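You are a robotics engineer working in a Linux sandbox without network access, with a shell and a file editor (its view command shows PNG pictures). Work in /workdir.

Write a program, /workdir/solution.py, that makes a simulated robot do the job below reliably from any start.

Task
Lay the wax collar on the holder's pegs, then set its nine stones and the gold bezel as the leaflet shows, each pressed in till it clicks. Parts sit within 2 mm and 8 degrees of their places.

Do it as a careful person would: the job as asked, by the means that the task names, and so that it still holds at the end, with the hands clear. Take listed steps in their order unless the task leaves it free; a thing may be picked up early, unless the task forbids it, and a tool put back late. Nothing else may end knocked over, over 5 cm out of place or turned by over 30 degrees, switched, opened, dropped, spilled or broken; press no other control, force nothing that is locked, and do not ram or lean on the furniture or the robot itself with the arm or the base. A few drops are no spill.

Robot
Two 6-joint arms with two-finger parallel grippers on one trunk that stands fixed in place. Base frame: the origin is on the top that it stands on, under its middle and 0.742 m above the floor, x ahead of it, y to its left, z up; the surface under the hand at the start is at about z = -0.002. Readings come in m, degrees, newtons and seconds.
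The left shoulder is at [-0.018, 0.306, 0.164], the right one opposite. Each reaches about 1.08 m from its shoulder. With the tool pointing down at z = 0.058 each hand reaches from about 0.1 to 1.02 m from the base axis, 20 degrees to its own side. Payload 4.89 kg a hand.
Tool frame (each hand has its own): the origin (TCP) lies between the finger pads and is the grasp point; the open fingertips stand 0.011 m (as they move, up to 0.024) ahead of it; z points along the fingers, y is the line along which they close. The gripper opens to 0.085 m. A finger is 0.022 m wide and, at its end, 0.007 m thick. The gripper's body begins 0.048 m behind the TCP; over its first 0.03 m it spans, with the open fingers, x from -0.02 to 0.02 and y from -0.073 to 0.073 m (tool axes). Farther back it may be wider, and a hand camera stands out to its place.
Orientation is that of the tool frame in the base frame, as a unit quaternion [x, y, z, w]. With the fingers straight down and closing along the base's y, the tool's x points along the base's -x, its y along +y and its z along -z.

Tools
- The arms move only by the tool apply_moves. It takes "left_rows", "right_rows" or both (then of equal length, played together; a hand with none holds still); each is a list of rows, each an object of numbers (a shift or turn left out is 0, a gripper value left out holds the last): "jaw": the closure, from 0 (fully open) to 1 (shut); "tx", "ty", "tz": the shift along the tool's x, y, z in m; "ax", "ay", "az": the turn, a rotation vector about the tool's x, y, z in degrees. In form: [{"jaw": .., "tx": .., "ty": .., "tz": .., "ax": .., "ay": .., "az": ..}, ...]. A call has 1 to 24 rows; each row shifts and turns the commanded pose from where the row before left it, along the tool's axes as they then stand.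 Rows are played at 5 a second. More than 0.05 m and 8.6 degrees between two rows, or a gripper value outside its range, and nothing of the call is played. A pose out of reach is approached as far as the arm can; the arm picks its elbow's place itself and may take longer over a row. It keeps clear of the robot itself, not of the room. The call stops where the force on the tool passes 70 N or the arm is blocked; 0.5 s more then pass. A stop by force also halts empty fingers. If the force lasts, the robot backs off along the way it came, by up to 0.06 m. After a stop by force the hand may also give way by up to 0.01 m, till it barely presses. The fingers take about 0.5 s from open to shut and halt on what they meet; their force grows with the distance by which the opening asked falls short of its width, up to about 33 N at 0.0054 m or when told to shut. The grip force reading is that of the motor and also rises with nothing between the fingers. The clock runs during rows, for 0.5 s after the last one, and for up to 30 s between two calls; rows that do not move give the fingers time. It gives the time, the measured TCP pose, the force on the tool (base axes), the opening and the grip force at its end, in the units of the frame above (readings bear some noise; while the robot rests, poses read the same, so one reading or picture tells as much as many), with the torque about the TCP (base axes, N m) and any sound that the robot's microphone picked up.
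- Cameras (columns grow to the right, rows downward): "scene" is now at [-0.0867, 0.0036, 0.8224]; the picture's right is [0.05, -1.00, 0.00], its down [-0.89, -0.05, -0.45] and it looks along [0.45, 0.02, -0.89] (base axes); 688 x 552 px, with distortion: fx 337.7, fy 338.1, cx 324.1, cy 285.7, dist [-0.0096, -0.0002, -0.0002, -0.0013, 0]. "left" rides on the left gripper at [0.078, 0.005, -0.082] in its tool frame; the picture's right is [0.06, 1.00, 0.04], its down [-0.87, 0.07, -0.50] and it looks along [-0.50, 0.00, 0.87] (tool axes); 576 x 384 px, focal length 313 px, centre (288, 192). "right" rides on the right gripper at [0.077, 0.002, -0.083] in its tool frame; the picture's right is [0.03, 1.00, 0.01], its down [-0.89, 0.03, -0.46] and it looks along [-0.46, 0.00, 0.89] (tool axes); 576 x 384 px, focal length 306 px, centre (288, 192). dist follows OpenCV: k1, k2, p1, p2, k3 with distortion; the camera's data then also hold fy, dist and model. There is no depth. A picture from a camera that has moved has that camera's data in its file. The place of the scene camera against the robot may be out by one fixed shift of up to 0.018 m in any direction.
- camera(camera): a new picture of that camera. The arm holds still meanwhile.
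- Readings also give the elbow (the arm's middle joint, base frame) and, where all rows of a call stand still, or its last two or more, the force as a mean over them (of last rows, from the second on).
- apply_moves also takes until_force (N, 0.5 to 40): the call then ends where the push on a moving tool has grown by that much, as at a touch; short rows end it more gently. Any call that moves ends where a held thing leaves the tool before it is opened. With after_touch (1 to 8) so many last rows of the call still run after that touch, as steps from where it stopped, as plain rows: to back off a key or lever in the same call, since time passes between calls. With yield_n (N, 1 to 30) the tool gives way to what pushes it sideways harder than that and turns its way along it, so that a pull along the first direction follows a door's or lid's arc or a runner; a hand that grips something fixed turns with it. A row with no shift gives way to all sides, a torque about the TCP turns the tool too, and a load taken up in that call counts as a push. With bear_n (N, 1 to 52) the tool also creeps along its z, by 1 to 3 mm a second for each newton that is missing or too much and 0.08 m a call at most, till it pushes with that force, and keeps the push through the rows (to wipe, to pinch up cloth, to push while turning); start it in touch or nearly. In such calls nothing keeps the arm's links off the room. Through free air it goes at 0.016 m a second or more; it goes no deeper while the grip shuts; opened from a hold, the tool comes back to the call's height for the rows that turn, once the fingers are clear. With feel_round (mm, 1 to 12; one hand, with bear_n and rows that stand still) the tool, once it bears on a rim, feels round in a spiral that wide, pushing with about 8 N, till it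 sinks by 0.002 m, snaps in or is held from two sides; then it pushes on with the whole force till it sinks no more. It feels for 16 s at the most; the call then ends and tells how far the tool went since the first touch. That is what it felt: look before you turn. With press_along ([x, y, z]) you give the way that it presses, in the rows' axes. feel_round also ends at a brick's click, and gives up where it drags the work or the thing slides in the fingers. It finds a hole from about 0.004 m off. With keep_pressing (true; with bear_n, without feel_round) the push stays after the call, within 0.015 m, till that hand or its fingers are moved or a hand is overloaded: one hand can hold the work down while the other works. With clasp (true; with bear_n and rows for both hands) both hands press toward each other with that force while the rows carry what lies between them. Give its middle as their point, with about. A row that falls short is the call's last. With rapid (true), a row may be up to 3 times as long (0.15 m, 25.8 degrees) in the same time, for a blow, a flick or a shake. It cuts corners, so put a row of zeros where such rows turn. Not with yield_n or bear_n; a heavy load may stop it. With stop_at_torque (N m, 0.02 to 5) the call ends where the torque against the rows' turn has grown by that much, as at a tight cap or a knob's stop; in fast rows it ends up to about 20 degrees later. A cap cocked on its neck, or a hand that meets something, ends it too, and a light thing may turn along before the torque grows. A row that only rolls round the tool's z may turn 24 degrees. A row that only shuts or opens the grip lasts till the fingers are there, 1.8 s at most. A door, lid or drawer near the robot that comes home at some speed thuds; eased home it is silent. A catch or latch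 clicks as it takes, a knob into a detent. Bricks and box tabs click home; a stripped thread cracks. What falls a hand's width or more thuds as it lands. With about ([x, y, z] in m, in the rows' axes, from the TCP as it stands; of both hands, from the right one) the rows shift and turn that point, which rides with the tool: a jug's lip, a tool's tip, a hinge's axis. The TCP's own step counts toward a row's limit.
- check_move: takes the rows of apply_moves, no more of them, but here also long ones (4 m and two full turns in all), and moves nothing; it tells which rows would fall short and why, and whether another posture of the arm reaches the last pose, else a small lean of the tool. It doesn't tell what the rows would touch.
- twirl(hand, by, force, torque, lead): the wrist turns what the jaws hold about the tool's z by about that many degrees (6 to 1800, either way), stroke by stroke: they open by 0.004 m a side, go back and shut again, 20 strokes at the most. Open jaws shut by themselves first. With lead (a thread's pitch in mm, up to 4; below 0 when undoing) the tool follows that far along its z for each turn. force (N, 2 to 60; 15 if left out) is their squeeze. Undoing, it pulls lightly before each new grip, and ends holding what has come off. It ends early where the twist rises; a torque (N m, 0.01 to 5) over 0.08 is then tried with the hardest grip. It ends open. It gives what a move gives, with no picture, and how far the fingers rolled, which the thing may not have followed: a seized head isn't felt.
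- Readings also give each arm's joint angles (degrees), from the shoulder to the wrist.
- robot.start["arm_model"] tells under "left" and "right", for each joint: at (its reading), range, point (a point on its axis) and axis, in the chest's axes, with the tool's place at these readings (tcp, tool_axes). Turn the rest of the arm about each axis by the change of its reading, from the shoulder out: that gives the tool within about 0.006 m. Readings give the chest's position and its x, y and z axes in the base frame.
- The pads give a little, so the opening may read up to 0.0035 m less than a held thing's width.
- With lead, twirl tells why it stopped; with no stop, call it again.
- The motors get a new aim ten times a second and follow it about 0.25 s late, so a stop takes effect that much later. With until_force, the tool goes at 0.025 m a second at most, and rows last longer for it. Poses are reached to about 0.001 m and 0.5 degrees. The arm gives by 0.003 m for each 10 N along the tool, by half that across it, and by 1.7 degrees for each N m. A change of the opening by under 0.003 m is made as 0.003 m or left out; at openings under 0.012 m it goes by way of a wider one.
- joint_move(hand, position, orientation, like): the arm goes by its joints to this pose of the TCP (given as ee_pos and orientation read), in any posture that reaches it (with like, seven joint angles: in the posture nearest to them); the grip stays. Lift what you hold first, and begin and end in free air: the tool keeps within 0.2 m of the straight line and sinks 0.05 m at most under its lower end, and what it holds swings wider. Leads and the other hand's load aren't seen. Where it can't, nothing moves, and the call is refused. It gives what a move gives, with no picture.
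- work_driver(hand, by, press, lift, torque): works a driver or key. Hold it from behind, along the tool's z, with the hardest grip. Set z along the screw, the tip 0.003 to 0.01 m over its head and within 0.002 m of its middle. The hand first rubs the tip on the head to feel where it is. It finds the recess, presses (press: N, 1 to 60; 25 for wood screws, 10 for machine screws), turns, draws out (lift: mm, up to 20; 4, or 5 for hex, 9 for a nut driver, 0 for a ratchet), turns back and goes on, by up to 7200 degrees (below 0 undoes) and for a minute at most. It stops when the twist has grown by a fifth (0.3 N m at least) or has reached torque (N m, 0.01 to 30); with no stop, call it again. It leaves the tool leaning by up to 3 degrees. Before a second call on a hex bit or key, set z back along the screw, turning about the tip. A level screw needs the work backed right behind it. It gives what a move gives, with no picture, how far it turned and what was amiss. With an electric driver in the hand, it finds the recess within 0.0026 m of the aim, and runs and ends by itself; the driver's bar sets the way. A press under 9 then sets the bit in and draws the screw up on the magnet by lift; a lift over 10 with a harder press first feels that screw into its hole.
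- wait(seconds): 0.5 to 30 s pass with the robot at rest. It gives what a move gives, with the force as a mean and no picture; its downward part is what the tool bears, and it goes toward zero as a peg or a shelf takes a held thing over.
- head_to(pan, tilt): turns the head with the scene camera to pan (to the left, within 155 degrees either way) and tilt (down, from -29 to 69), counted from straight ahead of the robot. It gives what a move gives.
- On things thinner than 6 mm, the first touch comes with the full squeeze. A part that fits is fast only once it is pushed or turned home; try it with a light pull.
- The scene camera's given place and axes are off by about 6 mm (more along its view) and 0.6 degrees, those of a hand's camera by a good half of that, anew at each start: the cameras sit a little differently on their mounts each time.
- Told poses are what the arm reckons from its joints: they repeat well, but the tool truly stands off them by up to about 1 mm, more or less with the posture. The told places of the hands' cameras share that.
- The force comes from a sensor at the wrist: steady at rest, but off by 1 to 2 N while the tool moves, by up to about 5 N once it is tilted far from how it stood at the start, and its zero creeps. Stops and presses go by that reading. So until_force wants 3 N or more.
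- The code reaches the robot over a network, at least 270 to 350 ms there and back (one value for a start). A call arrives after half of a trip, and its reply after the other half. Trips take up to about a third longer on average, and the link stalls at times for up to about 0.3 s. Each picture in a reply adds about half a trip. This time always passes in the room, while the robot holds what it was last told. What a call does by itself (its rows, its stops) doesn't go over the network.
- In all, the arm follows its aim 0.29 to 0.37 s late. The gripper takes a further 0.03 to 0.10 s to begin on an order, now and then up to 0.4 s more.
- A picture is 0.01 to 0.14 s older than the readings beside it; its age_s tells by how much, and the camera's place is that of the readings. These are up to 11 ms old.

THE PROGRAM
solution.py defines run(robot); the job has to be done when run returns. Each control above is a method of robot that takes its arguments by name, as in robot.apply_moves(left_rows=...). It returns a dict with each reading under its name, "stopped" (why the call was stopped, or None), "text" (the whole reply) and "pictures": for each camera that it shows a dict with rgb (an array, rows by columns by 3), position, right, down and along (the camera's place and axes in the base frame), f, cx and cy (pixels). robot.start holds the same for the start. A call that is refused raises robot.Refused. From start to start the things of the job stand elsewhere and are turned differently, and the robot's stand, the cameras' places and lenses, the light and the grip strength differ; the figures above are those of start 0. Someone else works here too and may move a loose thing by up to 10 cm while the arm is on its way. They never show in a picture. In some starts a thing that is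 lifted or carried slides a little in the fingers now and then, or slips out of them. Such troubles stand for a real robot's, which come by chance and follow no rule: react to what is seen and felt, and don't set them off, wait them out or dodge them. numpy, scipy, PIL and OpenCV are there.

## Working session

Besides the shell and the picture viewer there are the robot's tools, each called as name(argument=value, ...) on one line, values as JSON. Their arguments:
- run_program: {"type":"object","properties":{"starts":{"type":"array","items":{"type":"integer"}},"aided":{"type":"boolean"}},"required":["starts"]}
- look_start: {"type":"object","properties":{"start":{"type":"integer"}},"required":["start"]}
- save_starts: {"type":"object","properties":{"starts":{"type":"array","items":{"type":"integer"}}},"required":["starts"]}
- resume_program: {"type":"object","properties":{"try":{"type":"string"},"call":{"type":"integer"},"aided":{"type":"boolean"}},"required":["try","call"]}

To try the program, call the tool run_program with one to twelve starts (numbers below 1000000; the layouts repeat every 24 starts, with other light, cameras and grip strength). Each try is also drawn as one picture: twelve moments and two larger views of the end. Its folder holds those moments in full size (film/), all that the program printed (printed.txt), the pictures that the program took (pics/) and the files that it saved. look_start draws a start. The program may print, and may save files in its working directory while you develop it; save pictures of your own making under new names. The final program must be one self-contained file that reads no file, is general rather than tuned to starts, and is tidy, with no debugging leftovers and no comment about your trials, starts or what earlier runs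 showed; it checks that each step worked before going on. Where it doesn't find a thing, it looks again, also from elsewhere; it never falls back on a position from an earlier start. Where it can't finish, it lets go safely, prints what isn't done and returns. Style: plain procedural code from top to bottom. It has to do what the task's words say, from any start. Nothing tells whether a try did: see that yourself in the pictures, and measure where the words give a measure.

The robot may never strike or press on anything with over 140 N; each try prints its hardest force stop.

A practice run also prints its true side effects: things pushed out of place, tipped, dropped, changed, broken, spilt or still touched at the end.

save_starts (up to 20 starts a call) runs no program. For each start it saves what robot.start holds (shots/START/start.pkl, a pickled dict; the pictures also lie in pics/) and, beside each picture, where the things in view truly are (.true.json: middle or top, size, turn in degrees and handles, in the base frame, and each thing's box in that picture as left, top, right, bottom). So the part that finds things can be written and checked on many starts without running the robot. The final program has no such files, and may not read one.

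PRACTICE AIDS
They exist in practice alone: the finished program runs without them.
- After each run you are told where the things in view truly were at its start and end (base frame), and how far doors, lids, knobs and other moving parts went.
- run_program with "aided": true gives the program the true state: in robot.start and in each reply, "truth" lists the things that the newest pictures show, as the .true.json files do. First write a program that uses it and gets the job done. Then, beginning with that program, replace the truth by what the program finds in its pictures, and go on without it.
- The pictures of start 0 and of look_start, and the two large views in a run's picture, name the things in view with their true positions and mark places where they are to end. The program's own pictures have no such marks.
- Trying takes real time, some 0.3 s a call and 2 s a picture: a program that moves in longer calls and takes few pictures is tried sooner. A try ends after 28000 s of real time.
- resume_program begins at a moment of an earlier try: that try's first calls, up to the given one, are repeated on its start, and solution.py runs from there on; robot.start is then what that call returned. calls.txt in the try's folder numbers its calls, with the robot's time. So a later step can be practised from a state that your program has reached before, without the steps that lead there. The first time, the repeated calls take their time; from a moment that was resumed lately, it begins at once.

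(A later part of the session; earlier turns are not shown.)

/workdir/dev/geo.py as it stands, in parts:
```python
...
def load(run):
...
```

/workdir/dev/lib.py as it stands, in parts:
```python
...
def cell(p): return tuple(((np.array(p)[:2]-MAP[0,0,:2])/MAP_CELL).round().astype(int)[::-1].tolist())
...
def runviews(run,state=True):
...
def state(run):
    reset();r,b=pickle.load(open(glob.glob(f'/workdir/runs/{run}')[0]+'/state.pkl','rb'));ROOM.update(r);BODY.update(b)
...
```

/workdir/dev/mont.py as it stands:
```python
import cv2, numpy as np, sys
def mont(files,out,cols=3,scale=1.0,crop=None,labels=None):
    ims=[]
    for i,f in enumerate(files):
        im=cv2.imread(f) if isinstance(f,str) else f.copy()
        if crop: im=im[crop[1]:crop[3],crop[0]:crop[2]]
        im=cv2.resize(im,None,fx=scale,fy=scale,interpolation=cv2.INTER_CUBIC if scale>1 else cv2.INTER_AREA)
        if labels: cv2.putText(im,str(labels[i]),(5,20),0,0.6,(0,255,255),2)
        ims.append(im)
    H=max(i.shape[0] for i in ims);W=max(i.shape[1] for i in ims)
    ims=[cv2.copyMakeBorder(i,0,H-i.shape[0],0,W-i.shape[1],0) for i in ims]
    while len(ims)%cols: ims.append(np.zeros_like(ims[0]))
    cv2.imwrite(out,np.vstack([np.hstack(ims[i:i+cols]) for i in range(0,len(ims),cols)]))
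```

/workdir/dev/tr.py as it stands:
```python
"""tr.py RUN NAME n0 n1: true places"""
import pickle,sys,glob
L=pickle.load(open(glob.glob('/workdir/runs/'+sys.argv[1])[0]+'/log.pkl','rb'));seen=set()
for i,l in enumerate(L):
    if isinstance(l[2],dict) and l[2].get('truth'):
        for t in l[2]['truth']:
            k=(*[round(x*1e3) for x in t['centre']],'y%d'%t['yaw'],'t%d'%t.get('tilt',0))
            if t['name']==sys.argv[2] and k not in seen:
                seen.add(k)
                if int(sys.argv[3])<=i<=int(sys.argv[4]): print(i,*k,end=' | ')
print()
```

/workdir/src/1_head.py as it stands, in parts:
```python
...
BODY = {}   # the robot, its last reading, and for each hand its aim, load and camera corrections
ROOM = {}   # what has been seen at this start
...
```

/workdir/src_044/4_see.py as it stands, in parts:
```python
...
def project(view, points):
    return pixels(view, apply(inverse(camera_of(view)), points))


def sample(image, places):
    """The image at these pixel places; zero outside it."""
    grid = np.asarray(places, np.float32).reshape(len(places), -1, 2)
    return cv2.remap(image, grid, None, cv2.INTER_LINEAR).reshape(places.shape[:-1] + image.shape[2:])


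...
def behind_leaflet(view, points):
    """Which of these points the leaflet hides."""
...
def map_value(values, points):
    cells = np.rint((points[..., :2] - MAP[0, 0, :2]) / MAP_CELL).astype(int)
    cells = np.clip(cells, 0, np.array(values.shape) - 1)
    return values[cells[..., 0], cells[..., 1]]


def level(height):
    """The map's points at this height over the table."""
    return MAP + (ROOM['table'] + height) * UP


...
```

```bash
cd /workdir/dev && python dig.py 045_start111 045_start135 045_start133 045_start139 045_start140 | cut -c1-900; python tr.py 045_start111 "shellac jar" 0 1200 | head -20
```

```text
== /workdir/runs/045_start111
132 gold bezel 0.00 [R f.69 f.72 take<-0.0 -0.0 25.8> .87 h-4.0 seat-FAIL X DROP156 [- f.50/T79 f.36 [- f.37 [R f.84/T89 take<-10.6 0.0 19.7>t89 .89 h-10.8 PUTDOWN h-0.3 [- [- f.39/T50 [- f.41 f.41 f.39 [- [- f.33 [- f.37 [- [- f.52/T79 f.45/T45 f.33 SWEEP [- f.49/T89 f.42/T76 f.40/T81 [- f.56/T89 f.32 [- [- [- [- [- f.38 [- f.42/T37 f.41/T47 f.41/T87 SWEEP [R f.74 take<-0.0 -0.0 26.3> .79 h-4.9 seat .70 h1.5 p
482 square 20.20 [R f.93 .92 take<-0.1 0.0 27.6> .92 h-3.2 seat-FAIL X DROP501 [- f.67 f.66/T21 f.55 [R f.85 take<0.3 0.0 27.6> .65 h-4.1 seat .58 h1.3 p
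541 square -20.20 SWEEP [- [- XXX [- SWEEP [L f.76 take<0.0 -0.0 27.4> .53 h-3.8 seat-FAIL X DROP653 [- [L f.93 .91 take<-2.9 -0.0 27.5> .91 h-3.5 seat .58 h2.0 p
689 small oval 37.45 [L f.88 .88 take<-0.6 -0.0 27.1>t12 .72 h-2.2 PUTDOWN h-0.8 [L f.97 .97 take<-0.5 -0.0 27.7> .93 h-3.2 seat SLID1.1 .89 h1.7 p
737 small oval -37.4 [L f.82/T62 take-FAIL .74 h5.0 [L f.86/T56 .86 take<-10.3 0.0 23.2>t57 .68 h-2.2 PUTDOWN h-0.1 [L f.97 .96 take<-0.3 -0.0 27.6> .95 h-2.5 seat-FAIL X DROP798
799 lay_coll < locl .83 .83 [L f.84/T32 take<-5.4 -0.0 24.2>t31 .65 h-1.3 !STOP818 *POP PUTDOWN h1.9 [L f.90 .89 take<-0.5 -0.0 27.5> .77 h-3.3 PUTDOWN h-0.7 [L f.92 .91 take<0.0 0.0 27.6> .77 h-2.6 seat .94 h1.9 p top h-0.1 p top h-0.1 p !LOST892 top h-0.0 p top-FAIL h-2.7 top X h-0.0 p
914 square -20.20 [- [L f.93 .93 take<-0.2 0.0 27.4> .83 h-3.3 seat-FAIL X DROP941 [L f.77 .78 take<0.1 -0.0 27.2> .64 h-5.3 seat .76 h2.5 FEEL *SNAP
965 round 53.70 [L f.96 .95 take<-0.2 0.0 27.6> .90 h-5.0 seat .57 h3.2 FEEL *SNAP
989 round -53.70 [R f.88 .87 take<0.1 0.0 27.8> .76 h-2.9 seat-FAIL X DROP1012 [- SWEEP [- [L f.80/T43 take<-9.4 -0.0 17.4>t42 .78 h-2.7 PUTDOWN h-1.2 [L f.86/T84 f.84/T88 f.76/T88 take<-11.1 0.0 20.8>t88 .78 h-2.6 PUTDOWN h-1.9 [L f.92 .92 take<0.7 -0.0 27.8> .83 h-2.6 seat .89 h1.6 p
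== /workdir/runs/045_start135
137 gold bezel 0.00 [R f.77 take<0.0 -0.0 26.6> .80 h-4.2 seat .79 h1.9 p top h0.9 p
227 small oval 37.45 [- [R f.96 take<0.2 0.0 27.5> .92 h-3.8 seat .74 h2.1 p
287 round 53.70 [R f.98 .98 take<-0.2 0.0 27.2> .93 h-3.9 seat-FAIL X DROP305 [R f.95 .95 take<0.4 0.0 27.9> .92 h-3.2 seat .82 h3.4 FEEL *SNAP
330 round -53.70 [R f.97 .97 take<0.1 0.0 28.0> .96 h-3.6 seat-FAIL X DROP350 [- [L f.86 .86 take<-0.2 -0.0 18.8> .62 h-3.8 PUTDOWN h2.1 [- [- f.44 f.29 XXXXXXXXX [- XXX f.40/T88 f.42/T89 f.39/T89 [- [- X [- X SWEEP [- [R f.92/T33 take<-4.6 0.0 17.6>t18 .82 h-0.2 PUTDOWN XXXXXXXXXXXXXXXXXXXXXXXXXXXXXXXXXXXXXXXXXXXXXXXXXXXXXX h-1.1 [R f.89 take<-7.5 0.0 19.2>t16 .89 h-0.1 PUTDOWN X !STOP537 !STOP540 X !STOP541 !STOP543 h9.1 X !STOP550 !STOP552 X !STOP553 !STOP555 h8.3 X !STOP562 !STOP564 h7.7 [R f.90/T87 f.87/T86 f.83/T88 take<-10.8 -0.0 20.7>t88 .83 h-2.8 PUTDOWN h-0.9 [- SWEEP [- [- [- [- [- [- XXX [- [- SWEEP [R f.89 .88 take<-0.1 -0.0 27.3> .65 h-3.3 seat .69 h2.3 p
745 small round 68.8 [R f.88 take<-0.4 0.0 27.8> .88 h-3.7 seat .98 h3.2 FEEL *SNAP
770 small round -68. [R f.85 take<0.3 0.0 27.8> .89 h-4.1 seat-FAIL X DROP788 [- f.00 [R f.78/T89 take<-10.8 -0.0 20.9>t89 .64 h-3.2 PUTDOWN h-0.6 [R f.89/T37 f.91/T38 f.91/T39 take-FAIL .74 h5.1 [R f.83/T43 take<-9.5 0.0 17.9>t43 .91 h-2.8 PUTDOWN h-0.2 [R f.89/T83 f.82/T85 f.83/T87 take<-10.6 -0.0 20.5>t87 .93 h-2.0 PUTDOWN h-0.7 [R f.97 take<-0.5 0.0 27.5> .92 h-4.1 seat .75 h3.4 FEEL *SNAP
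== /workdir/runs/045_start133
114 large oval 0.00 [R f.90 .89 take-FAIL .17 [- [L f.94 .93 take<3.5 -0.0 27.3> X !STOP146 .84 h-3.8 seat .81 h1.4 p
166 gold bezel 0.00 [R f.82 take<-0.0 -0.0 26.2> .87 h-4.5 seat-FAIL X !LOST185 [- [R f.93 take<3.7 -0.0 19.8>t34 .91 h-1.8 PUTDOWN h8.2 X !LOST221 [R f.81 take<-0.1 0.0 26.8> .82 h-4.8 seat .83 h1.7 p
277 square -20.20 [R f.93 take<-0.6 0.0 27.6> .93 h-3.6 seat-FAIL X DROP296 [R f.70 take<0.1 -0.0 19.4> .74 h-4.7 PUTDOWN h0.8 [R f.86 take<-8.2 0.0 19.5>t17 .91 h-0.2 PUTDOWN h-0.4 [R f.89/T87 f.88/T89 f.87/T89 take<-10.3 0.0 20.9>t89 .90 h-3.8 PUTDOWN h-0.9 [R f.87 take<-0.1 0.0 27.8> .72 h-4.4 seat .65 h1.3 p
409 small oval 37.45 [R f.87 .87 take<-0.1 -0.0 27.5> .86 h-3.0 seat-FAIL X DROP428 [- [R f.93 .93 take<-0.1 0.0 27.2> .75 h-3.9 PUTDOWN h-0.3 [R f.94 .93 take<-0.1 0.0 27.5> .74 h-3.7 seat .78 h1.5 p
487 small oval -37.4 [R f.80 f.77 f.74 take<-8.2 -0.0 19.2>t17 .89 h-0.1 PUTDOWN h-0.5 [R f.90/T86 take<-11.3 0.0 19.9>t86 .87 h-2.4 PUTDOWN h-1.6 [R f.92 .92 take<0.1 0.0 27.3> .82 h-3.1 seat .95 h2.0 p
593 round -53.70 [R f.96 .95 take<0.2 0.0 27.9> .82 h-4.0 seat-FAIL X DROP612 [R f.80 take<-0.0 0.0 27.5> .71 h-4.7 seat .69 h2.8 FEEL *SNAP
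663 small round -68. [R f.94 take<0.2 -0.0 27.3> .87 h-3.8 seat-FAIL X DROP682 [- f.00 [- [- [- XX [- [- [- f.00 [R f.94 take<0.1 0.0 28.0> .96 h-3.8 seat .96 h1.9 p
== /workdir/runs/045_start139
139 gold bezel 0.00 [R f.90 take-FAIL .24 [- [R f.84 take<-0.2 0.0 26.6> .88 h-4.5 seat .81 h2.1 p top h1.3 p !LOST194
197 square 20.20 [R f.91 take<-0.2 0.0 27.7> .93 h-3.0 seat-FAIL X !LOST214 [- [R f.98 .97 take<-0.2 -0.0 27.0> .97 h-3.6 PUTDOWN h0.4 [R f.92 take<0.2 0.0 27.7> .91 h-2.5 seat SLID1.4 .83 h2.1 p
298 small oval 37.45 [R f.97 take<-0.1 -0.0 27.2> .95 h-3.6 seat .83 h2.4 FEEL *SNAP
322 small oval -37.4 [R f.95 .95 take<-0.5 -0.0 27.4> .91 h-3.4 seat .78 h2.4 FEEL p top X h1.4 p !STOP354 *SNAP
356 round 53.70 [R f.92 take<-0.8 -0.0 27.2> .90 h-2.8 seat-FAIL X DROP374 [R f.90 take<0.2 0.0 27.1> .79 h-3.4 seat SLID1.1 .58 h2.8 FEEL *SNAP
398 round -53.70 [R f.95 .95 take<-0.4 0.0 27.8> .89 h-3.1 seat-FAIL X DROP417 [- [R f.96 take<-0.0 -0.0 27.7> .94 h-3.8 seat .90 h2.1 p
454 small round 68.8 [R f.93 take<-0.1 -0.0 27.5> .89 h-3.3 seat SLID1.4 .89 h2.1 p
481 small round -68. [R f.92 take<0.1 -0.0 27.6> .91 h-2.9 seat-FAIL X DROP500 [- [R f.58 f.65/T83 f.66/T88 take<-6.1 -4.1 20.2>t88 .78 h-2.4 PUTDOWN h0.9 [R f.89/T88 take<-10.8 0.0 20.9>t88 .87 h-2.2 PUTDOWN h-0.2 [R f.94 take<0.4 -0.0 27.7> .96 h-3.5 seat .91 h2.1 p
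== /workdir/runs/045_start140
75 lay_coll < locr .86 .86 taker-FAIL .88 h1.0 light-FAIL locr .86 .86 taker .87 h-2.3 light carryr .97 h0.0 locr .85 .85
175 gold bezel 0.00 [R f.75 take<0.0 0.0 26.0> .89 h-5.0 seat-FAIL X DROP194 [R f.89/T12 take<-6.9 0.0 24.7>t12 .70 h-3.5 PUTDOWN h-0.3 [R f.81 take<-0.0 0.0 27.0> .83 h-4.4 seat .86 h1.7 p
243 square 20.20 [R f.96 .96 take<0.1 -0.0 27.3> .97 h-3.3 seat .81 h3.7 FEEL p
271 square -20.20 [R f.95 take<-0.1 -0.0 27.6> .78 h-3.8 seat-FAIL X DROP290 [R f.75 take<-2.8 -0.0 27.6> .84 h-3.7 seat .68 h1.9 p
318 small oval 37.45 [R f.94 take<0.2 0.0 27.8> .80 h-3.0 seat SLID1.1 .74 h2.1 p
344 small oval -37.4 [L f.97 .97 take<-0.0 -0.0 27.2> .96 h-3.2 seat-FAIL X !LOST363 [- [L f.85/T86 take<-10.7 0.0 20.8>t86 .74 h-2.8 PUTDOWN h-1.4 [L f.93 .93 take<-0.0 0.0 27.4> .86 h-3.2 seat .91 h1.9 p
423 round 53.70 [L f.95 .94 take<0.0 -0.0 27.7> .87 h-3.9 seat .61 h2.6 FEEL *SNAP
448 round -53.70 [L f.94 .93 take-FAIL .08 [- [L f.89 .88 take<-0.2 -0.0 27.9> .74 h-4.0 seat .64 h1.7 p
497 small round 68.8 [R f.93 take<-0.1 0.0 27.5> .90 h-3.7 seat .89 h2.3 p *POP top h1.0 p top h-0.1 p top h-0.1 p !LOST549 top h-0.1 p top h-0.1 p top h0.0 p top X h-0.2 p top h-0.2 p top h-0.2 p
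0 682 -520 53 y-139 t0 | 582 703 -589 53 y-140 t0 | 584 683 -602 54 y-150 t2 | 586 713 -578 67 y-135 t44 | 588 715 -542 46 y-169 t89 | 
```

```bash
cd /workdir/dev && awk '$1>=541 && $1<=600' ../runs/045_start111/trace.txt | cut -c1-230 | grep -v "^ *[0-9]* *take_view" | head -60; cat lib.py
```

```text
 541 set_part(square stone -20.20) -> True
 541  sweep(1) -> (8)
 541   open_to(right 0) -> None | <298.8 -118.2 89.5 y94.5 t0.1> F[-0.6, -1.6, -0.9] op0.0 g52.6  
 542   travel(right <340.0 -150.0 260.0 y35.0 t3.0>) -> True | <340.0 -149.1 259.5 y35.1 t3.3> F[-0.7, -1.6, -0.9] op0.0 g52.4  
 545   travel(right <420.0 -350.0 340.0 y35.0 t8.0>) -> True | <419.5 -350.1 340.5 y35.0 t8.2> F[-1.0, -1.0, -0.7] op0.0 g52.3  
 548   travel(right <340.0 -330.0 250.0 y35.0 t35.0>) -> True | <339.8 -329.8 250.7 y35.0 t34.9> F[-1.6, -0.8, -0.4] op0.0 g52.2  
 551   travel(right <290.0 -130.0 250.0 y35.0 t38.0>) -> True | <290.2 -130.2 250.1 y34.7 t37.8> F[-1.4, -1.4, -0.6] op0.0 g52.6  
 554   travel(right <99.4 -130.2 700.0 y-0.0 t0.0>) -> True | <99.9 -129.7 699.9 y0.1 t0.3> F[-0.8, -1.7, -0.9] op0.0 g52.6  
 556   open_to(left 0) -> None | <100.1 130.7 699.9 y-0.1 t0.4> F[0.7, 0.0, -0.7] op0.0 g36.6  
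 557   travel(left <340.0 150.0 260.0 y-35.0 t3.0>) -> True | <339.0 149.0 259.2 y-35.1 t3.1> F[0.6, -0.1, -0.2] op0.0 g36.9  
 560   travel(left <420.0 350.0 340.0 y-35.0 t8.0>) -> True | <420.1 349.9 339.2 y-35.1 t8.0> F[0.2, 0.0, -0.8] op0.0 g36.5  
 563   travel(left <340.0 330.0 250.0 y-35.0 t35.0>) -> True | <340.0 330.1 249.8 y-35.0 t35.0> F[0.3, 0.2, 0.4] op0.0 g36.9  
 566   travel(left <290.0 130.0 250.0 y-35.0 t38.0>) -> True | <289.8 130.1 250.2 y-35.3 t38.0> F[-0.2, 0.5, -0.1] op0.0 g36.3  
 569  spot_parts((view) square stone [..]) -> ((0.74 [314.0, -142.0, 38.08]) (0.73 [302.0, -118.0, 38.08]))
 569  spot_parts((view) square stone [..]) -> ((0.78 [312.0, -138.0, 38.08]) (0.64 [298.0, -114.0, 38.08]) (0.21 [654.0, -488.0, 8.54]) (0.21 [642.0, -510.0, 8.54]) (0.20 [640.0, -522.0, 8.54]) (0.15 [698.0, -574.0, 8.54]))
 569  spot_parts((view) square stone [..]) -> ((0.24 [308.0, -146.0, 38.08]))
 569  spot_parts((view) square stone [..]) -> ()
 569  spot_parts((view) square stone [..]) -> ((0.77 [314.0, -144.0, 38.08]) (0.75 [302.0, -122.0, 38.08]) (0.44 [312.0, -166.0, 23.29]))
 569  spot_parts((view) square stone [..]) -> ((0.70 [300.0, -122.0, 38.08]) (0.61 [312.0, -142.0, 38.08]) (0.50 [310.0, -168.0, 23.29]) (0.12 [292.0, -146.0, 23.29]))
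 569  spot_parts((view) square stone [..]) -> ()
 569  spot_parts((view) square stone [..]) -> ()
 569  spot_parts((8) square stone [..]) -> ((0.69 [312.0, -140.0, 38.08]) (0.60 [300.0, -116.0, 38.08]) (0.21 [654.0, -488.0, 8.54]) (0.21 [642.0, -510.0, 8.54]) (0.20 [640.0, -522.0, 8.54]) (0.15 [698.0, -574.0, 8.54]))
 569  check_sighting(square stone [310.0, -168.0, 23.29]) -> None
 569   look_at(left [310.0, -168.0, 23.29] 170 -35.26 15) -> view
 569    travel(left <367.6 -195.6 96.1 y-35.3 t15.0>) -> True | <368.0 -195.8 95.4 y-35.4 t15.1> F[0.4, 0.7, 0.0] op0.0 g36.0  
 572   spot_parts((view) square stone [..]) -> ((0.82 [313.0, -141.0, 38.08]) (0.76 [297.0, -115.0, 38.08]))
 572   look_at(left [310.0, -168.0, 23.29] 170 9.63 -15 (view)) -> view
 572    travel(left <326.0 -154.9 117.7 y9.6 t15.0>) -> True | <326.2 -154.5 117.6 y9.7 t14.8> F[1.4, 0.3, -0.9] op0.0 g36.5  
 575   spot_parts((view) square stone [..]) -> ((0.84 [301.0, -117.0, 38.08]) (0.78 [314.0, -140.0, 38.08]))
 575   look_at(left [310.0, -168.0, 23.29] 280 54.63 15) -> view
 575    travel(left <335.2 -105.2 208.1 y54.6 t15.0>) -> True | <335.1 -105.1 208.5 y54.7 t14.9> F[0.1, 0.0, -0.5] op0.0 g36.9  
 578   spot_parts((view view view) square stone [..]) -> ((0.79 [313.0, -140.0, 38.08]) (0.74 [301.0, -116.0, 38.08]))
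 578  check_sighting(square stone [654.0, -488.0, 8.54]) -> None
 578   look_at(right [654.0, -488.0, 8.54] 170 0.11 15) -> view
 578    travel(left <99.4 130.2 700.0 y0.0 t0.0>) -> True | <99.4 130.5 699.2 y0.2 t0.2> F[0.7, 0.0, -0.8] op0.0 g36.4  
 580    travel(right <687.2 -529.5 82.5 y-39.9 t15.0>) -> False | <688.5 -530.3 95.4 y-40.2 t13.6> F[-7.2, 8.4, 29.7] op0.0 g52.9  
 583    travel(right <671.1 -538.3 82.5 y-59.9 t15.0>) -> False | <679.3 -540.3 95.7 y-59.0 t13.8> F[17.1, 8.6, 53.3] op0.0 g52.6  
 585    travel(right <685.2 -498.4 93.5 y0.1 t0.0>) -> False | <676.3 -497.4 69.7 y-0.7 t2.4> F[-2.0, 1.7, 3.5] op0.0 g52.5  
 587    travel(right <689.1 -448.1 82.5 y60.1 t15.0>) -> True | <688.5 -447.0 82.8 y60.0 t14.7> F[-1.0, -0.9, 0.1] op0.0 g52.1  
 590   spot_parts((view) square stone [..]) -> ()
 590   look_at(right [654.0, -488.0, 8.54] 170 105.00 -15 (view)) -> view
 590    travel(right <661.7 -477.6 98.8 y105.0 t15.0>) -> True | <661.8 -478.6 98.5 y105.1 t15.2> F[-0.2, -1.0, -0.8] op0.0 g52.7  
 593   spot_parts((view) square stone [..]) -> ()
 593   look_at(right [654.0, -488.0, 8.54] 280 150.00 15) -> view
 593    travel(right <619.5 -450.4 194.7 y150.0 t15.0>) -> True | <619.9 -449.8 194.4 y149.9 t14.8> F[-0.7, -1.2, -0.8] op0.0 g52.4  
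 596   spot_parts((view view view) square stone [..]) -> ()
 596  check_sighting(square stone [642.0, -510.0, 8.54]) -> None
 596   look_at(right [642.0, -510.0, 8.54] 170 149.91 15) -> view
 596    travel(right <601.7 -474.4 82.8 y149.9 t15.0>) -> True | <601.4 -474.3 83.0 y149.9 t15.3> F[-0.3, -1.0, -0.3] op0.0 g52.4  
 599   spot_parts((view) square stone [..]) -> ((0.12 [705.0, -523.0, 8.54]))
 599   look_at(right [642.0, -510.0, 8.54] 170 194.93 -15 (view)) -> view
 599    travel(right <631.2 -502.1 99.0 y-165.1 t15.0>) -> True | <631.8 -502.0 99.4 y-165.1 t15.1> F[-1.0, -0.9, -0.2] op0.0 g52.4  
import pickle,time,glob,sys,os,json
for _f in sorted(glob.glob('/workdir/src/[0-9]_*.py')): exec(compile(open(_f).read(),_f,'exec'))
np.set_printoptions(suppress=True,linewidth=220,precision=2)
sys.path.insert(0,'/workdir/dev')
from mont import mont
def tl(st,c): return pose(np.array(st[c+'_ee_pos'])*1e3,Rotation.from_quat(st[c+'_orientation']).as_matrix())
def reset():
    BODY.clear();ROOM.clear()
    BODY.update({'mount':{h:np.eye(4) for h in SIDE},'gains':{}});ROOM.update(table=-4.,scale=1.03,set={})
def oldviews(run):
    V=[]
    for tag,c,r,st in pickle.load(open(f'/workdir/runs/{run}/log.pkl','rb')):
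        if tag=='start' or c=='scene': continue
        v=view_of(c,r['pictures'][c],tl(st,c),st[c+'_opening']*1e3,tl(st,OTHER[c]));v['tag']=tag;v['truth']=r.get('truth');V.append(v)
    return V
def runname(s): return f'006_start{s}' if s<12 else f'007_start{s}'
def survey_of(s):
    reset();V=oldviews(runname(s))[:8]
    for h in SIDE: BODY['gains'][h]=white_balance([v for v in V if v['hand']==h])
    return V
def truths(s):
    T={}
    for tag,c,r,st in pickle.load(open(f'/workdir/runs/{runname(s)}/log.pkl','rb')):
        for t in r.get('truth',[]): T[t['name']+str(t['centre'])]=t
    return list(T.values())
def bgr(v): return v['rgb'][...,::-1].astype(np.uint8).copy()
def cell(p): return tuple(((np.array(p)[:2]-MAP[0,0,:2])/MAP_CELL).round().astype(int)[::-1].tolist())
def runlog(run):
    """the logged calls of a run, with their pictures put back"""
    d=glob.glob(f'/workdir/runs/{run}')[0];L=pickle.load(open(d+'/log.pkl','rb'))
    files=sorted((f for f in glob.glob(d+'/pics/*.png') if not os.path.basename(f).startswith('000')),key=lambda f:int(os.path.basename(f).split('_')[0]))
    for l,f in zip([l for l in L if l[0]=='camera'],files):
        assert l[1]['camera'] in f
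        l[2]['pictures'][l[1]['camera']]['rgb']=cv2.imread(f)[...,::-1].copy()
    return L
def runviews(run,state=True):
    reset();L=runlog(run);V=[];st=L[0][2]
    if state:
        r,b=pickle.load(open(glob.glob(f'/workdir/runs/{run}')[0]+'/state.pkl','rb'));ROOM.update(r);BODY.update(b)
    for i,(n,kw,r) in enumerate(L):
        if n=='apply_moves' and isinstance(r,dict): st=r
        if n=='camera':
            c=kw['camera'];v=view_of(c,r['pictures'][c],tl(st,c),st[c+'_opening']*1e3,tl(st,OTHER[c]));v['n']=i;v['truth']=r.get('truth');V.append(v)
    if state and 'wood' not in BODY:
        BODY['wood']={};ROOM['corner']=table_corner()
        for h in SIDE:
            C=[colours_at(v,apply(ROOM['holder'][h],patch_round((0,-30,-BED_HEIGHT),25))) for v in V[8:20] if v['hand']==h]
            BODY['wood'][h]=np.median(np.vstack([a[b] for a,_,b in C]),axis=0)
    return V
def overlay(v,outline,P,half=45,z=6,reach=2):
    tc=inverse(camera_of(v))@P@np.diag([ROOM['scale']]*3+[1])
    pts,edges,nn,sharp=match_outline(v,outline,tc,reach);p=pixels(v,apply(tc,pts))
    c=project(v,apply(P,(0,0,5))).round().astype(int)-half
    im=cv2.warpAffine(bgr(v),np.array([[z,0,-z*c[0]],[0,z,-z*c[1]]],float),(2*half*z,)*2,flags=cv2.INTER_CUBIC)
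    for a,e,s in zip(p,edges,sharp):
        cv2.circle(im,tuple(((a-c)*z).round().astype(int).tolist()),2,(0,255,255),-1);cv2.circle(im,tuple(((e-c)*z).round().astype(int).tolist()),2,(0,255,0) if s else (0,0,255),-1)
    return im
def state(run):
    reset();r,b=pickle.load(open(glob.glob(f'/workdir/runs/{run}')[0]+'/state.pkl','rb'));ROOM.update(r);BODY.update(b)
def why(h,T,op=0):
    f=np.vstack(finger_boxes(op));UN=['base']*5+['shoulder']*4+['upper']*11+['elbow']*4;LN=['fore']*10+['w1']*5+['w2']*4+['w3']*3+['hand']*3+['cam']*2+['finger']*len(f)
    if arm_balls(h,T) is None: return 'unreachable',posture_of(h,T).round().tolist()
    b=np.vstack([*arm_balls(h,T),np.c_[apply(T,f),np.zeros(len(f))]]);out=['body %.0f'%body_gap(h,T,f,rest_of_body(h,tool_of(OTHER[h],PARKED)))]
    for n,d in (('wall',wall_distance(b[:,:3])),('leaf',leaflet_distance(b[:,:3])),('holder',holder_distance(b[:,:3],h))):
        d=d-b[:,3];out.append('%s %.0f %s'%(n,d.min(),(UN+LN)[d.argmin()]))
    return ', '.join(out),posture_of(h,T).round().astype(int).tolist()
```

```bash
cd /workdir/dev && cat > m1.py <<'E'
from lib import *
ims=[]
for run in sys.argv[1:]:
    V=runviews(run);S=V[:8]
    tot=0;cnt=0
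    for v in S:
        P=level(0);pl=project(v,P);seen=(sample(v['free'],pl)>.99)&~behind_leaflet(v,P);tot=tot+sample(v['rgb'],pl)*seen[...,None];cnt=cnt+seen
    im=(tot/np.maximum(cnt,1)[...,None])[...,::-1].astype(np.uint8).copy()
    c,_=cv2.findContours((ROOM['clutter']<0).astype(np.uint8),cv2.RETR_LIST,cv2.CHAIN_APPROX_NONE);cv2.drawContours(im,c,-1,(0,0,255),1)
    T={}
    for v in V[:30]:
        for t in v['truth'] or []: T[t['name']+str(np.round(t['centre'],2))]=t
    for t in T.values():
        cv2.circle(im,cell(np.array(t['centre'])*1e3),int(max(t['size'][:2])*250)+2 if t['name']!='leaflet' else 3,(0,255,255),1)
    ims.append(im[::-1,::-1].copy())
mont(ims,'../view/a.png',2,1)
E
python m1.py 045_start111 045_start133 045_start144 045_start145
```

```text
(no output)
```

View /workdir/view/a.png

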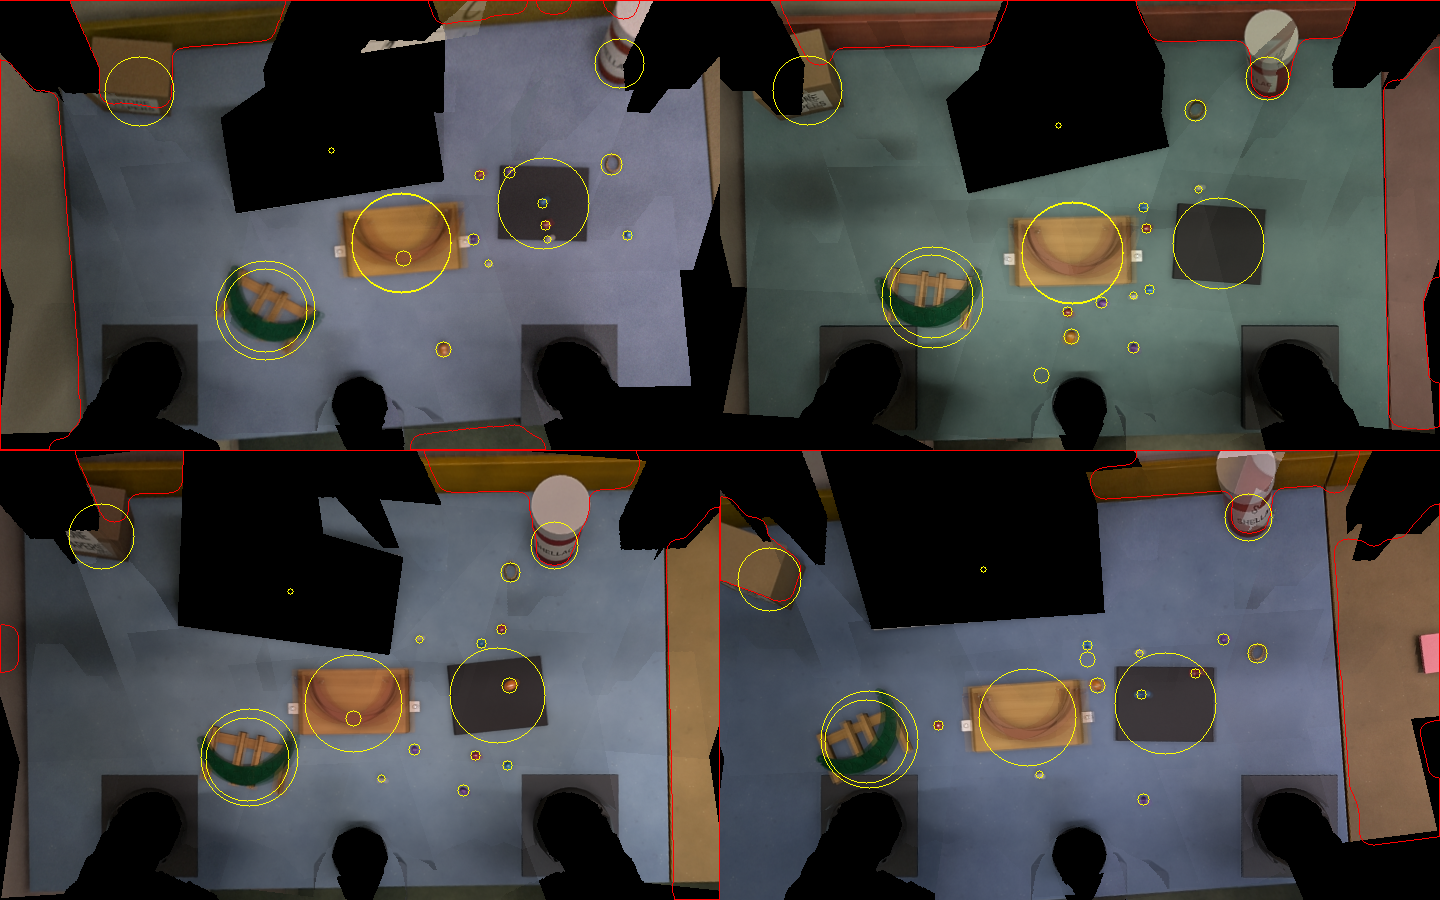

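```bash
cd /workdir/dev && cat > m2.py <<'E'
from lib import *
seenl={}
for d in sorted(glob.glob('../runs/04[0-5]_*'))+sorted(glob.glob('../runs/03[0-9]_*'))[::-1]:
    s=int(d.split('start')[-1])
    if os.path.exists(d+'/state.pkl') and os.path.exists(d+'/log.pkl') and s%24 not in seenl or d.endswith('045_start111'):
        L=pickle.load(open(d+'/log.pkl','rb'))
        if L[0][2]['clock']>1: continue
        seenl[s%24]=os.path.basename(d)
print(len(seenl));pickle.dump(seenl,open('layouts.pkl','wb'))
D={}
for k,run in sorted(seenl.items()):
    V=runviews(run);T={}
    L=pickle.load(open(f'../runs/{run}/log.pkl','rb'))
    for tr in [L[0][2].get('truth')]+[v['truth'] for v in V[:20]]:
        for t in tr or []: T[t['name']+str(np.round(t['centre'],2))]=t
    D[k]=(run,V[:8],list(T.values()),dict(ROOM),dict(BODY))
    print(k,run,[(t['name'][:6],*(np.array(t['centre'][:2])*1e3).astype(int).tolist(),int(map_value(ROOM['clutter'],np.array(t['centre'])*1e3))) for t in T.values() if t['size'][2]>.04 and t['name']!='leaflet' and abs(t['centre'][1])<.8])
pickle.dump(D,open('/tmp/surv.pkl','wb'))
E
python m2.py
```

```text
24
0 043_start120 [('shella', 619, -390, -28), ('stone ', 636, 517, -14)]
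1 043_start121 [('shella', 674, -338, -32), ('stone ', 551, 619, -38)]
2 043_start122 [('shella', 622, -339, -31), ('stone ', 597, 648, -47), ('talc j', 607, -592, -11)]
3 043_start123 [('shella', 583, -364, -28), ('stone ', 485, 497, -40)]
4 042_start100 [('shella', 611, -353, -37), ('talc j', 523, -695, -103)]
5 043_start125 [('stone ', 673, 474, -44)]
6 043_start126 [('shella', 526, -362, -33), ('talc j', 521, -667, -98), ('stone ', 619, 555, 81)]
7 043_start127 [('shella', 555, -369, -34), ('stone ', 583, 554, -28)]
8 042_start104 [('shella', 545, -459, -36), ('stone ', 588, 518, -20)]
9 043_start129 [('shella', 676, -494, -18), ('talc j', 625, -777, -52), ('stone ', 669, 496, -27)]
10 043_start130 [('stone ', 622, 642, -42), ('shella', 568, -359, -36), ('talc j', 558, -649, -54)]
11 044_start131 [('shella', 623, -362, -40), ('talc j', 662, -701, -8), ('stone ', 557, 540, -12)]
12 042_start108 [('shella', 640, -521, 60), ('stone ', 628, 505, -2)]
13 042_start109 [('shella', 652, -377, -32), ('stone ', 628, 544, 69)]
14 044_start134 [('shella', 565, -344, -37), ('stone ', 599, 583, -5)]
15 045_start111 [('shella', 682, -520, 88), ('talc j', 694, -792, 114), ('stone ', 625, 440, -28)]
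16 042_start112 [('shella', 632, -458, -27), ('talc j', 645, -761, -61), ('stone ', 541, 544, -12)]
17 042_start113 [('shella', 686, -296, -44), ('talc j', 753, -709, 54), ('stone ', 545, 573, -31)]
18 042_start114 [('shella', 613, -364, -38), ('stone ', 627, 527, 32)]
19 042_start115 [('shella', 635, -362, -37), ('talc j', 654, -732, -76), ('stone ', 576, 528, -28)]
20 044_start140 [('shella', 667, -424, -34), ('stone ', 551, 568, -29)]
21 043_start141 [('shella', 662, -441, -30), ('stone ', 618, 540, -21)]
22 043_start142 [('shella', 751, -421, -38), ('stone ', 549, 463, -40)]
23 043_start143 [('shella', 616, -327, -28), ('stone ', 677, 570, 86)]
```

```bash
cd /workdir/dev && awk '$1>=470 && $1<=570' ../runs/045_start135/trace.txt | cut -c1-230 | grep -v "take_view\|spot_parts" | awk '!(/travel/ && /False/ && $1<534 && NR%8)' | head -70; python tr.py 045_start135 "round stone" 345 640 | cut -c1-1500
```

```text
 470   travel(right <340.0 -150.0 260.0 y35.0 t3.0>) -> True | <339.7 -149.8 260.7 y35.1 t2.9> F[0.6, 0.5, 1.1] op0.0 g62.2  
 473   travel(right <420.0 -350.0 340.0 y35.0 t8.0>) -> True | <420.5 -349.5 339.8 y35.1 t7.9> F[0.8, 1.0, 0.4] op0.0 g62.4  
 476   travel(right <340.0 -330.0 250.0 y35.0 t35.0>) -> True | <340.1 -329.9 250.7 y35.0 t34.8> F[1.6, -1.3, 1.2] op0.0 g61.7  
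 479   travel(right <290.0 -130.0 250.0 y35.0 t38.0>) -> True | <289.4 -130.3 249.1 y34.9 t38.1> F[1.8, -1.2, 0.7] op0.0 g61.8  
 482  check_sighting(round stone [334.0, -178.0, 22.66]) -> None
 482   look_at(right [334.0, -178.0, 22.66] 170 34.89 15) -> view
 482    travel(right <380.1 -135.6 94.4 y34.9 t15.0>) -> True | <380.4 -135.2 94.3 y34.9 t15.1> F[0.8, 0.3, 1.2] op0.0 g62.9  
 485   look_at(right [334.0, -178.0, 22.66] 170 79.88 -15 (view)) -> view
 485    travel(right <328.9 -159.0 115.7 y79.9 t15.0>) -> True | <329.3 -158.4 115.6 y79.8 t14.8> F[0.8, 0.0, 0.7] op0.0 g62.4  
 488   look_at(right [334.0, -178.0, 22.66] 280 124.88 15) -> view
 488    travel(right <282.6 -129.9 206.3 y124.9 t15.0>) -> True | <283.1 -131.1 206.2 y124.8 t15.1> F[1.3, 0.7, 0.3] op0.0 g62.4  
 491  check_sighting(round stone [-32.0, -266.0, 7.91]) -> (right <-31.0 -267.5 9.6 y1.4 t33.7> view)
 491   look_at(right [-32.0, -266.0, 7.91] 170 124.84 15) -> view
 491    travel(right <-73.9 -219.8 79.6 y124.8 t15.0>) -> True | <-74.8 -219.8 79.0 y125.0 t14.9> F[1.7, 1.4, 0.8] op0.0 g61.6  
 494   look_at(right [-32.0, -267.0, 7.91] 165 125.03 -25 (view)) -> view
 494    travel(right <-31.0 -257.9 98.9 y25.0 t25.0>) -> True | <-31.0 -257.7 98.9 y25.2 t25.0> F[0.0, 1.5, 0.7] op0.0 g62.4  
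 497   locate_part((view view) round stone [-32.0, -267.0, 7.91]) -> {pose:<-31.0 -267.5 9.6 y1.4 t33.7> scale:1.03 match:0.92 leeway:25}
 497   doming((view view) round stone <-31.0 -267.5 9.6 y1.4 t33.7>) -> [0.97, 0.11]
 497   right_way_up((view view) round stone {pose:<-31.0 -267.5 9.6 y1.4 t33.7> scale:1.03 match:0.92 leeway:25}) -> <-31.0 -267.5 9.6 y1.4 t33.7>
 497    doming((view view) round stone <-31.0 -267.5 9.6 y1.4 t33.7>) -> [0.97, 0.11]
 497  take_part(right round stone <-31.0 -267.5 9.6 y1.4 t33.7> view) -> <-4.6 0.0 17.6 y-176.3 t18.0>
 497   open_to(right 19.92) -> None | <-31.0 -257.7 98.8 y25.2 t24.9> F[0.0, 1.4, 0.2] op19.9 g0.0  
 498   travel(right <-59.5 -269.6 45.7 y-175.8 t52.0>) -> True | <-59.2 -269.1 45.5 y-176.0 t52.4> F[0.8, 2.8, 1.3] op19.9 g0.0  
 501    glide(right <-59.5 -269.6 45.7 y-175.8 t52.0>) -> True | <-59.2 -269.1 45.5 y-176.0 t52.4> F[0.8, 2.8, 1.3] op19.9 g0.0  
 503   fit_outline((view) outline <-31.0 -267.5 9.6 y1.4 t33.7>) -> {pose:<-31.0 -267.5 9.7 y1.4 t33.7> scale:1.03 match:0.82}
 503   glide(right <-42.2 -268.3 32.7 y-175.8 t52.0> 8.00) -> True | <-42.5 -269.1 32.9 y-176.0 t51.8> F[0.7, 2.4, 0.8] op19.9 g0.1  
 504   lower_until_touch(right <-42.2 -268.3 23.7 y-175.8 t52.0> 10) -> -0.23
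 504    glide(right <-42.2 -268.3 13.7 y-175.8 t52.0> 1.50 until_force=3) -> False | <-42.6 -268.7 23.5 y-175.8 t51.8> F[1.4, 2.3, 1.9] op19.9 g0.0  d): the force on the tool changed by as much as 
 505   height_error(right round stone <-31.0 -267.5 9.7 y1.4 t33.7>) -> 0.00
 505   glide(right <-42.2 -268.3 24.1 y-175.8 t52.0> 5.00) -> True | <-41.9 -268.2 24.2 y-175.4 t51.7> F[1.0, 2.5, 1.5] op19.9 g0.1  
 506   open_to(right 0) -> None | <-41.9 -268.2 24.2 y-175.4 t51.7> F[1.1, 2.3, 1.2] op13.2 g78.3  
 507   glide(right <-59.4 -269.6 46.1 y-175.6 t51.9> 8.00) -> True | <-58.8 -269.0 46.2 y-175.6 t52.0> F[1.6, 2.2, 0.4] op13.2 g77.7  
 508  put_down(right round stone <-4.6 0.0 17.6 y-176.3 t18.0>) -> [630.0, -240.0, 5.41]
 508    glide(right <-59.5 -269.6 90.4 y-175.8 t52.0> until_force=20) -> True | <-59.4 -270.0 90.6 y-175.6 t52.0> F[1.0, 2.8, 0.7] op13.2 g78.2  
 509   travel(right <583.7 -261.8 59.7 y-85.6 t74.0>) -> False | <-59.4 -270.0 90.6 y-175.6 t52.0> F[1.0, 2.8, 0.7] op13.2 g78.2  
 509   travel(right <596.6 -283.7 59.7 y-115.6 t74.0>) -> False | <-59.4 -270.0 90.6 y-175.6 t52.0> F[1.0, 2.8, 0.7] op13.2 g78.2  
 509   travel(right <583.7 -333.8 59.7 y-85.6 t74.0>) -> False | <-59.4 -270.0 90.6 y-175.6 t52.0> F[1.0, 2.8, 0.7] op13.2 g78.2  
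 509   travel(right <620.6 -331.7 59.7 y-115.6 t74.0>) -> False | <-59.4 -270.0 90.6 y-175.6 t52.0> F[1.0, 2.8, 0.7] op13.2 g78.2  
 509   travel(right <573.4 -257.9 62.0 y-115.6 t66.6>) -> False | <-59.4 -270.0 90.6 y-175.6 t52.0> F[1.0, 2.8, 0.7] op13.2 g78.2  
 509   travel(right <597.4 -257.9 62.0 y-115.6 t66.6>) -> False | <-59.4 -270.0 90.6 y-175.6 t52.0> F[1.0, 2.8, 0.7] op13.2 g78.2  
 509   travel(right <569.2 -328.4 62.0 y-55.6 t66.6>) -> False | <-59.4 -270.0 90.6 y-175.6 t52.0> F[1.0, 2.8, 0.7] op13.2 g78.2  
 509   travel(right <621.4 -257.9 62.0 y-115.6 t66.6>) -> True | <622.3 -257.3 61.3 y-115.7 t66.6> F[-0.1, -0.2, 2.7] op13.2 g77.9  
 515    glide(right <621.4 -257.9 62.0 y-115.6 t66.6>) -> True | <622.3 -257.3 61.3 y-115.7 t66.6> F[-0.1, -0.2, 2.7] op13.2 g77.9  
 516   glide(right <621.4 -257.9 32.0 y-115.6 t66.6> until_force=10) -> True | <621.3 -258.2 32.0 y-115.8 t66.5> F[-0.3, 0.3, 2.8] op13.2 g77.9  
 517   lower_until_touch(right <621.4 -257.9 22.0 y-115.6 t66.6> 4 force=5) -> -1.05
 517    glide(right <621.4 -257.9 18.0 y-115.6 t66.6> 1.50 until_force=5) -> False | <621.2 -258.2 21.0 y-115.8 t66.5> F[0.0, -0.3, 3.6] op13.2 g77.9  nd): the force on the tool changed by as much as
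 518   open_to(right 21.20) -> None | <621.1 -258.2 21.0 y-115.7 t66.6> F[0.1, -0.5, 3.0] op21.6 g0.1  
 519   glide(right <621.2 -258.2 51.0 y-115.7 t66.6> 8.00) -> True | <621.2 -258.0 50.6 y-115.7 t66.6> F[0.1, 0.1, 2.4] op21.6 g0.1  
 520  check_sighting(round stone [630.0, -240.0, 5.41]) -> (right <631.1 -236.7 10.2 y-0.0 t0.0> view)
 520   look_at(right [630.0, -240.0, 5.41] 170 -115.66 15) -> view
 520    open_to(right 0) -> None | <621.2 -258.0 50.5 y-115.7 t66.6> F[0.6, 0.1, 2.4] op0.0 g62.3  
 521    travel(right <610.2 -299.5 77.2 y-115.7 t15.0>) -> True | <609.8 -299.4 77.4 y-115.5 t15.0> F[1.0, 1.1, 1.3] op0.0 g62.9  
 524   look_at(right [632.0, -237.0, 7.91] 165 -115.49 -25 (view)) -> view
 524    travel(right <636.8 -244.3 98.7 y-115.5 t25.0>) -> True | <637.2 -244.3 98.8 y-115.5 t25.0> F[1.2, 0.8, 0.2] op0.0 g62.7  
 527   locate_part((view view) round stone [632.0, -237.0, 7.91]) -> {pose:<631.1 -236.7 10.2 y-0.0 t0.0> scale:1.03 match:0.89 leeway:0}
 527   doming((view view) round stone <631.1 -236.7 10.2 y-0.0 t0.0>) -> [0.07, 0.12]
 527   right_way_up((view view) round stone {pose:<631.1 -236.7 10.2 y-0.0 t0.0> scale:1.03 match:0.89 leeway:0}) -> <631.1 -236.7 10.2 y-0.0 t0.0>
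 527    doming((view view) round stone <631.1 -236.7 10.2 y-0.0 t0.0>) -> [0.07, 0.12]
 527  take_part(right round stone <631.1 -236.7 10.2 y-0.0 t0.0> view) -> <-7.5 0.0 19.2 y-121.4 t16.8>
 527   open_to(right 19.93) -> None | <637.2 -244.3 98.8 y-115.5 t25.0> F[1.5, 0.9, 0.2] op19.9 g0.1  
 528   travel(right <641.2 -219.3 48.4 y-120.0 t17.0>) -> True | <640.9 -219.6 48.2 y-119.8 t16.9> F[1.9, 0.9, 0.9] op19.9 g0.1  
 530    glide(right <641.2 -219.3 48.4 y-120.0 t17.0>) -> True | <640.9 -219.6 48.2 y-119.8 t16.9> F[1.9, 0.9, 0.9] op19.9 g0.1  
 532   fit_outline((view) outline <631.1 -236.7 10.2 y-0.0 t0.0>) -> {pose:<631.2 -237.1 10.2 y-0.0 t0.0> scale:1.03 match:0.89}
 532   glide(right <638.1 -225.3 35.4 y-120.0 t17.0> 8.00) -> True | <638.6 -225.5 36.0 y-119.8 t16.9> F[1.5, 0.6, 0.8] op19.9 g0.1  
 533   lower_until_touch(right <638.1 -225.3 26.4 y-120.0 t17.0> 10) -> -0.12
 533    glide(right <638.1 -225.3 16.4 y-120.0 t17.0> 1.50 until_force=3) -> False | <639.0 -225.1 26.3 y-119.8 t16.9> F[0.8, 0.3, 1.1] op19.9 g0.1  d): the force on the tool changed by as much as 
 534   height_error(right round stone <631.2 -237.1 10.2 y-0.0 t0.0>) -> 0.74
 534   glide(right <638.1 -225.3 27.2 y-120.0 t17.0> 5.00) -> True | <637.9 -225.2 27.4 y-120.3 t16.8> F[1.4, 0.9, 0.6] op19.9 g0.1  
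 535   open_to(right 0) -> None | <637.7 -226.1 27.2 y-120.3 t16.8> F[1.8, 0.7, 0.3] op13.2 g77.8  
 536   glide(right <641.2 -219.7 49.2 y-120.1 t17.0> 8.00) -> True | <640.7 -220.3 48.4 y-120.3 t16.8> F[0.8, 0.5, 0.1] op13.2 g77.4  
346 340 -536 27 y36 t0 | 348 405 -137 67 y-26 t0 | 349 409 -96 5 y-96 t180 | 377 409 -96 5 y-95 t180 | 378 410 -96 28 y-95 t180 | 380 295 -66 73 y-167 t140 | 381 197 -49 85 y119 t106 | 383 197 -49 49 y119 t106 | 384 197 -49 22 y119 t106 | 387 119 -74 81 y-160 t119 | 388 150 -240 82 y-122 t113 | 389 150 -241 49 y-122 t113 | 390 151 -241 19 y-122 t113 | 391 151 -241 11 y-122 t113 | 392 134 -239 6 y-120 t141 | 393 127 -241 6 y-120 t141 | 394 121 -242 6 y-120 t141 | 395 120 -242 6 y-120 t141 | 396 106 -244 6 y-120 t141 | 397 104 -244 6 y-120 t141 | 398 103 -245 6 y-120 t141 | 399 89 -247 6 y-120 t141 | 400 88 -247 6 y-120 t141 | 401 86 -248 6 y-120 t141 | 402 72 -250 6 y-120 t141 | 403 71 -250 6 y-120 t141 | 404 69 -251 6 y-120 t141 | 405 60 -252 6 y-120 t141 | 406 59 -252 6 y-120 t141 | 407 57 -253 6 y-120 t141 | 408 38 -256 6 y-120 t141 | 409 27 -258 6 y-120 t141 | 410 25 -258 6 y-120 t141 | 411 21 -259 6 y-120 t141 | 412 8 -261 6 y-120 t141 | 413 7 -261 6 y-120 t141 | 414 -2 -263 6 y-120 t141 | 415 -19 -266 6 y-120 t141 | 416 -20 -266 6 y-120 t141 | 417 -24 -267 6 y-120 t141 | 418 -28 -267 6 y-119 t140 | 507 -45 -268 28 y-119 t140 | 508 -46 -269 73 y-119 t140 | 509 -46 -269 73 y-120 t140 | 510 -42 -239 330 y-179 t154 | 511 0 -142 328 y96 t172 | 512 210 -27 330 y20 t159 | 513 548 -145 334 y-40 t133 | 514 629 -243 337 y-53 t125 | 515 630 -241 47 y-53 t125 | 516 629 -242 18 y-53 t125 | 517 629 -242 7 y-53 t125 | 518 631 -237 5 y-68 t180 | 535 631 -238 5 y-68 t180 | 536 634 -232 2
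```

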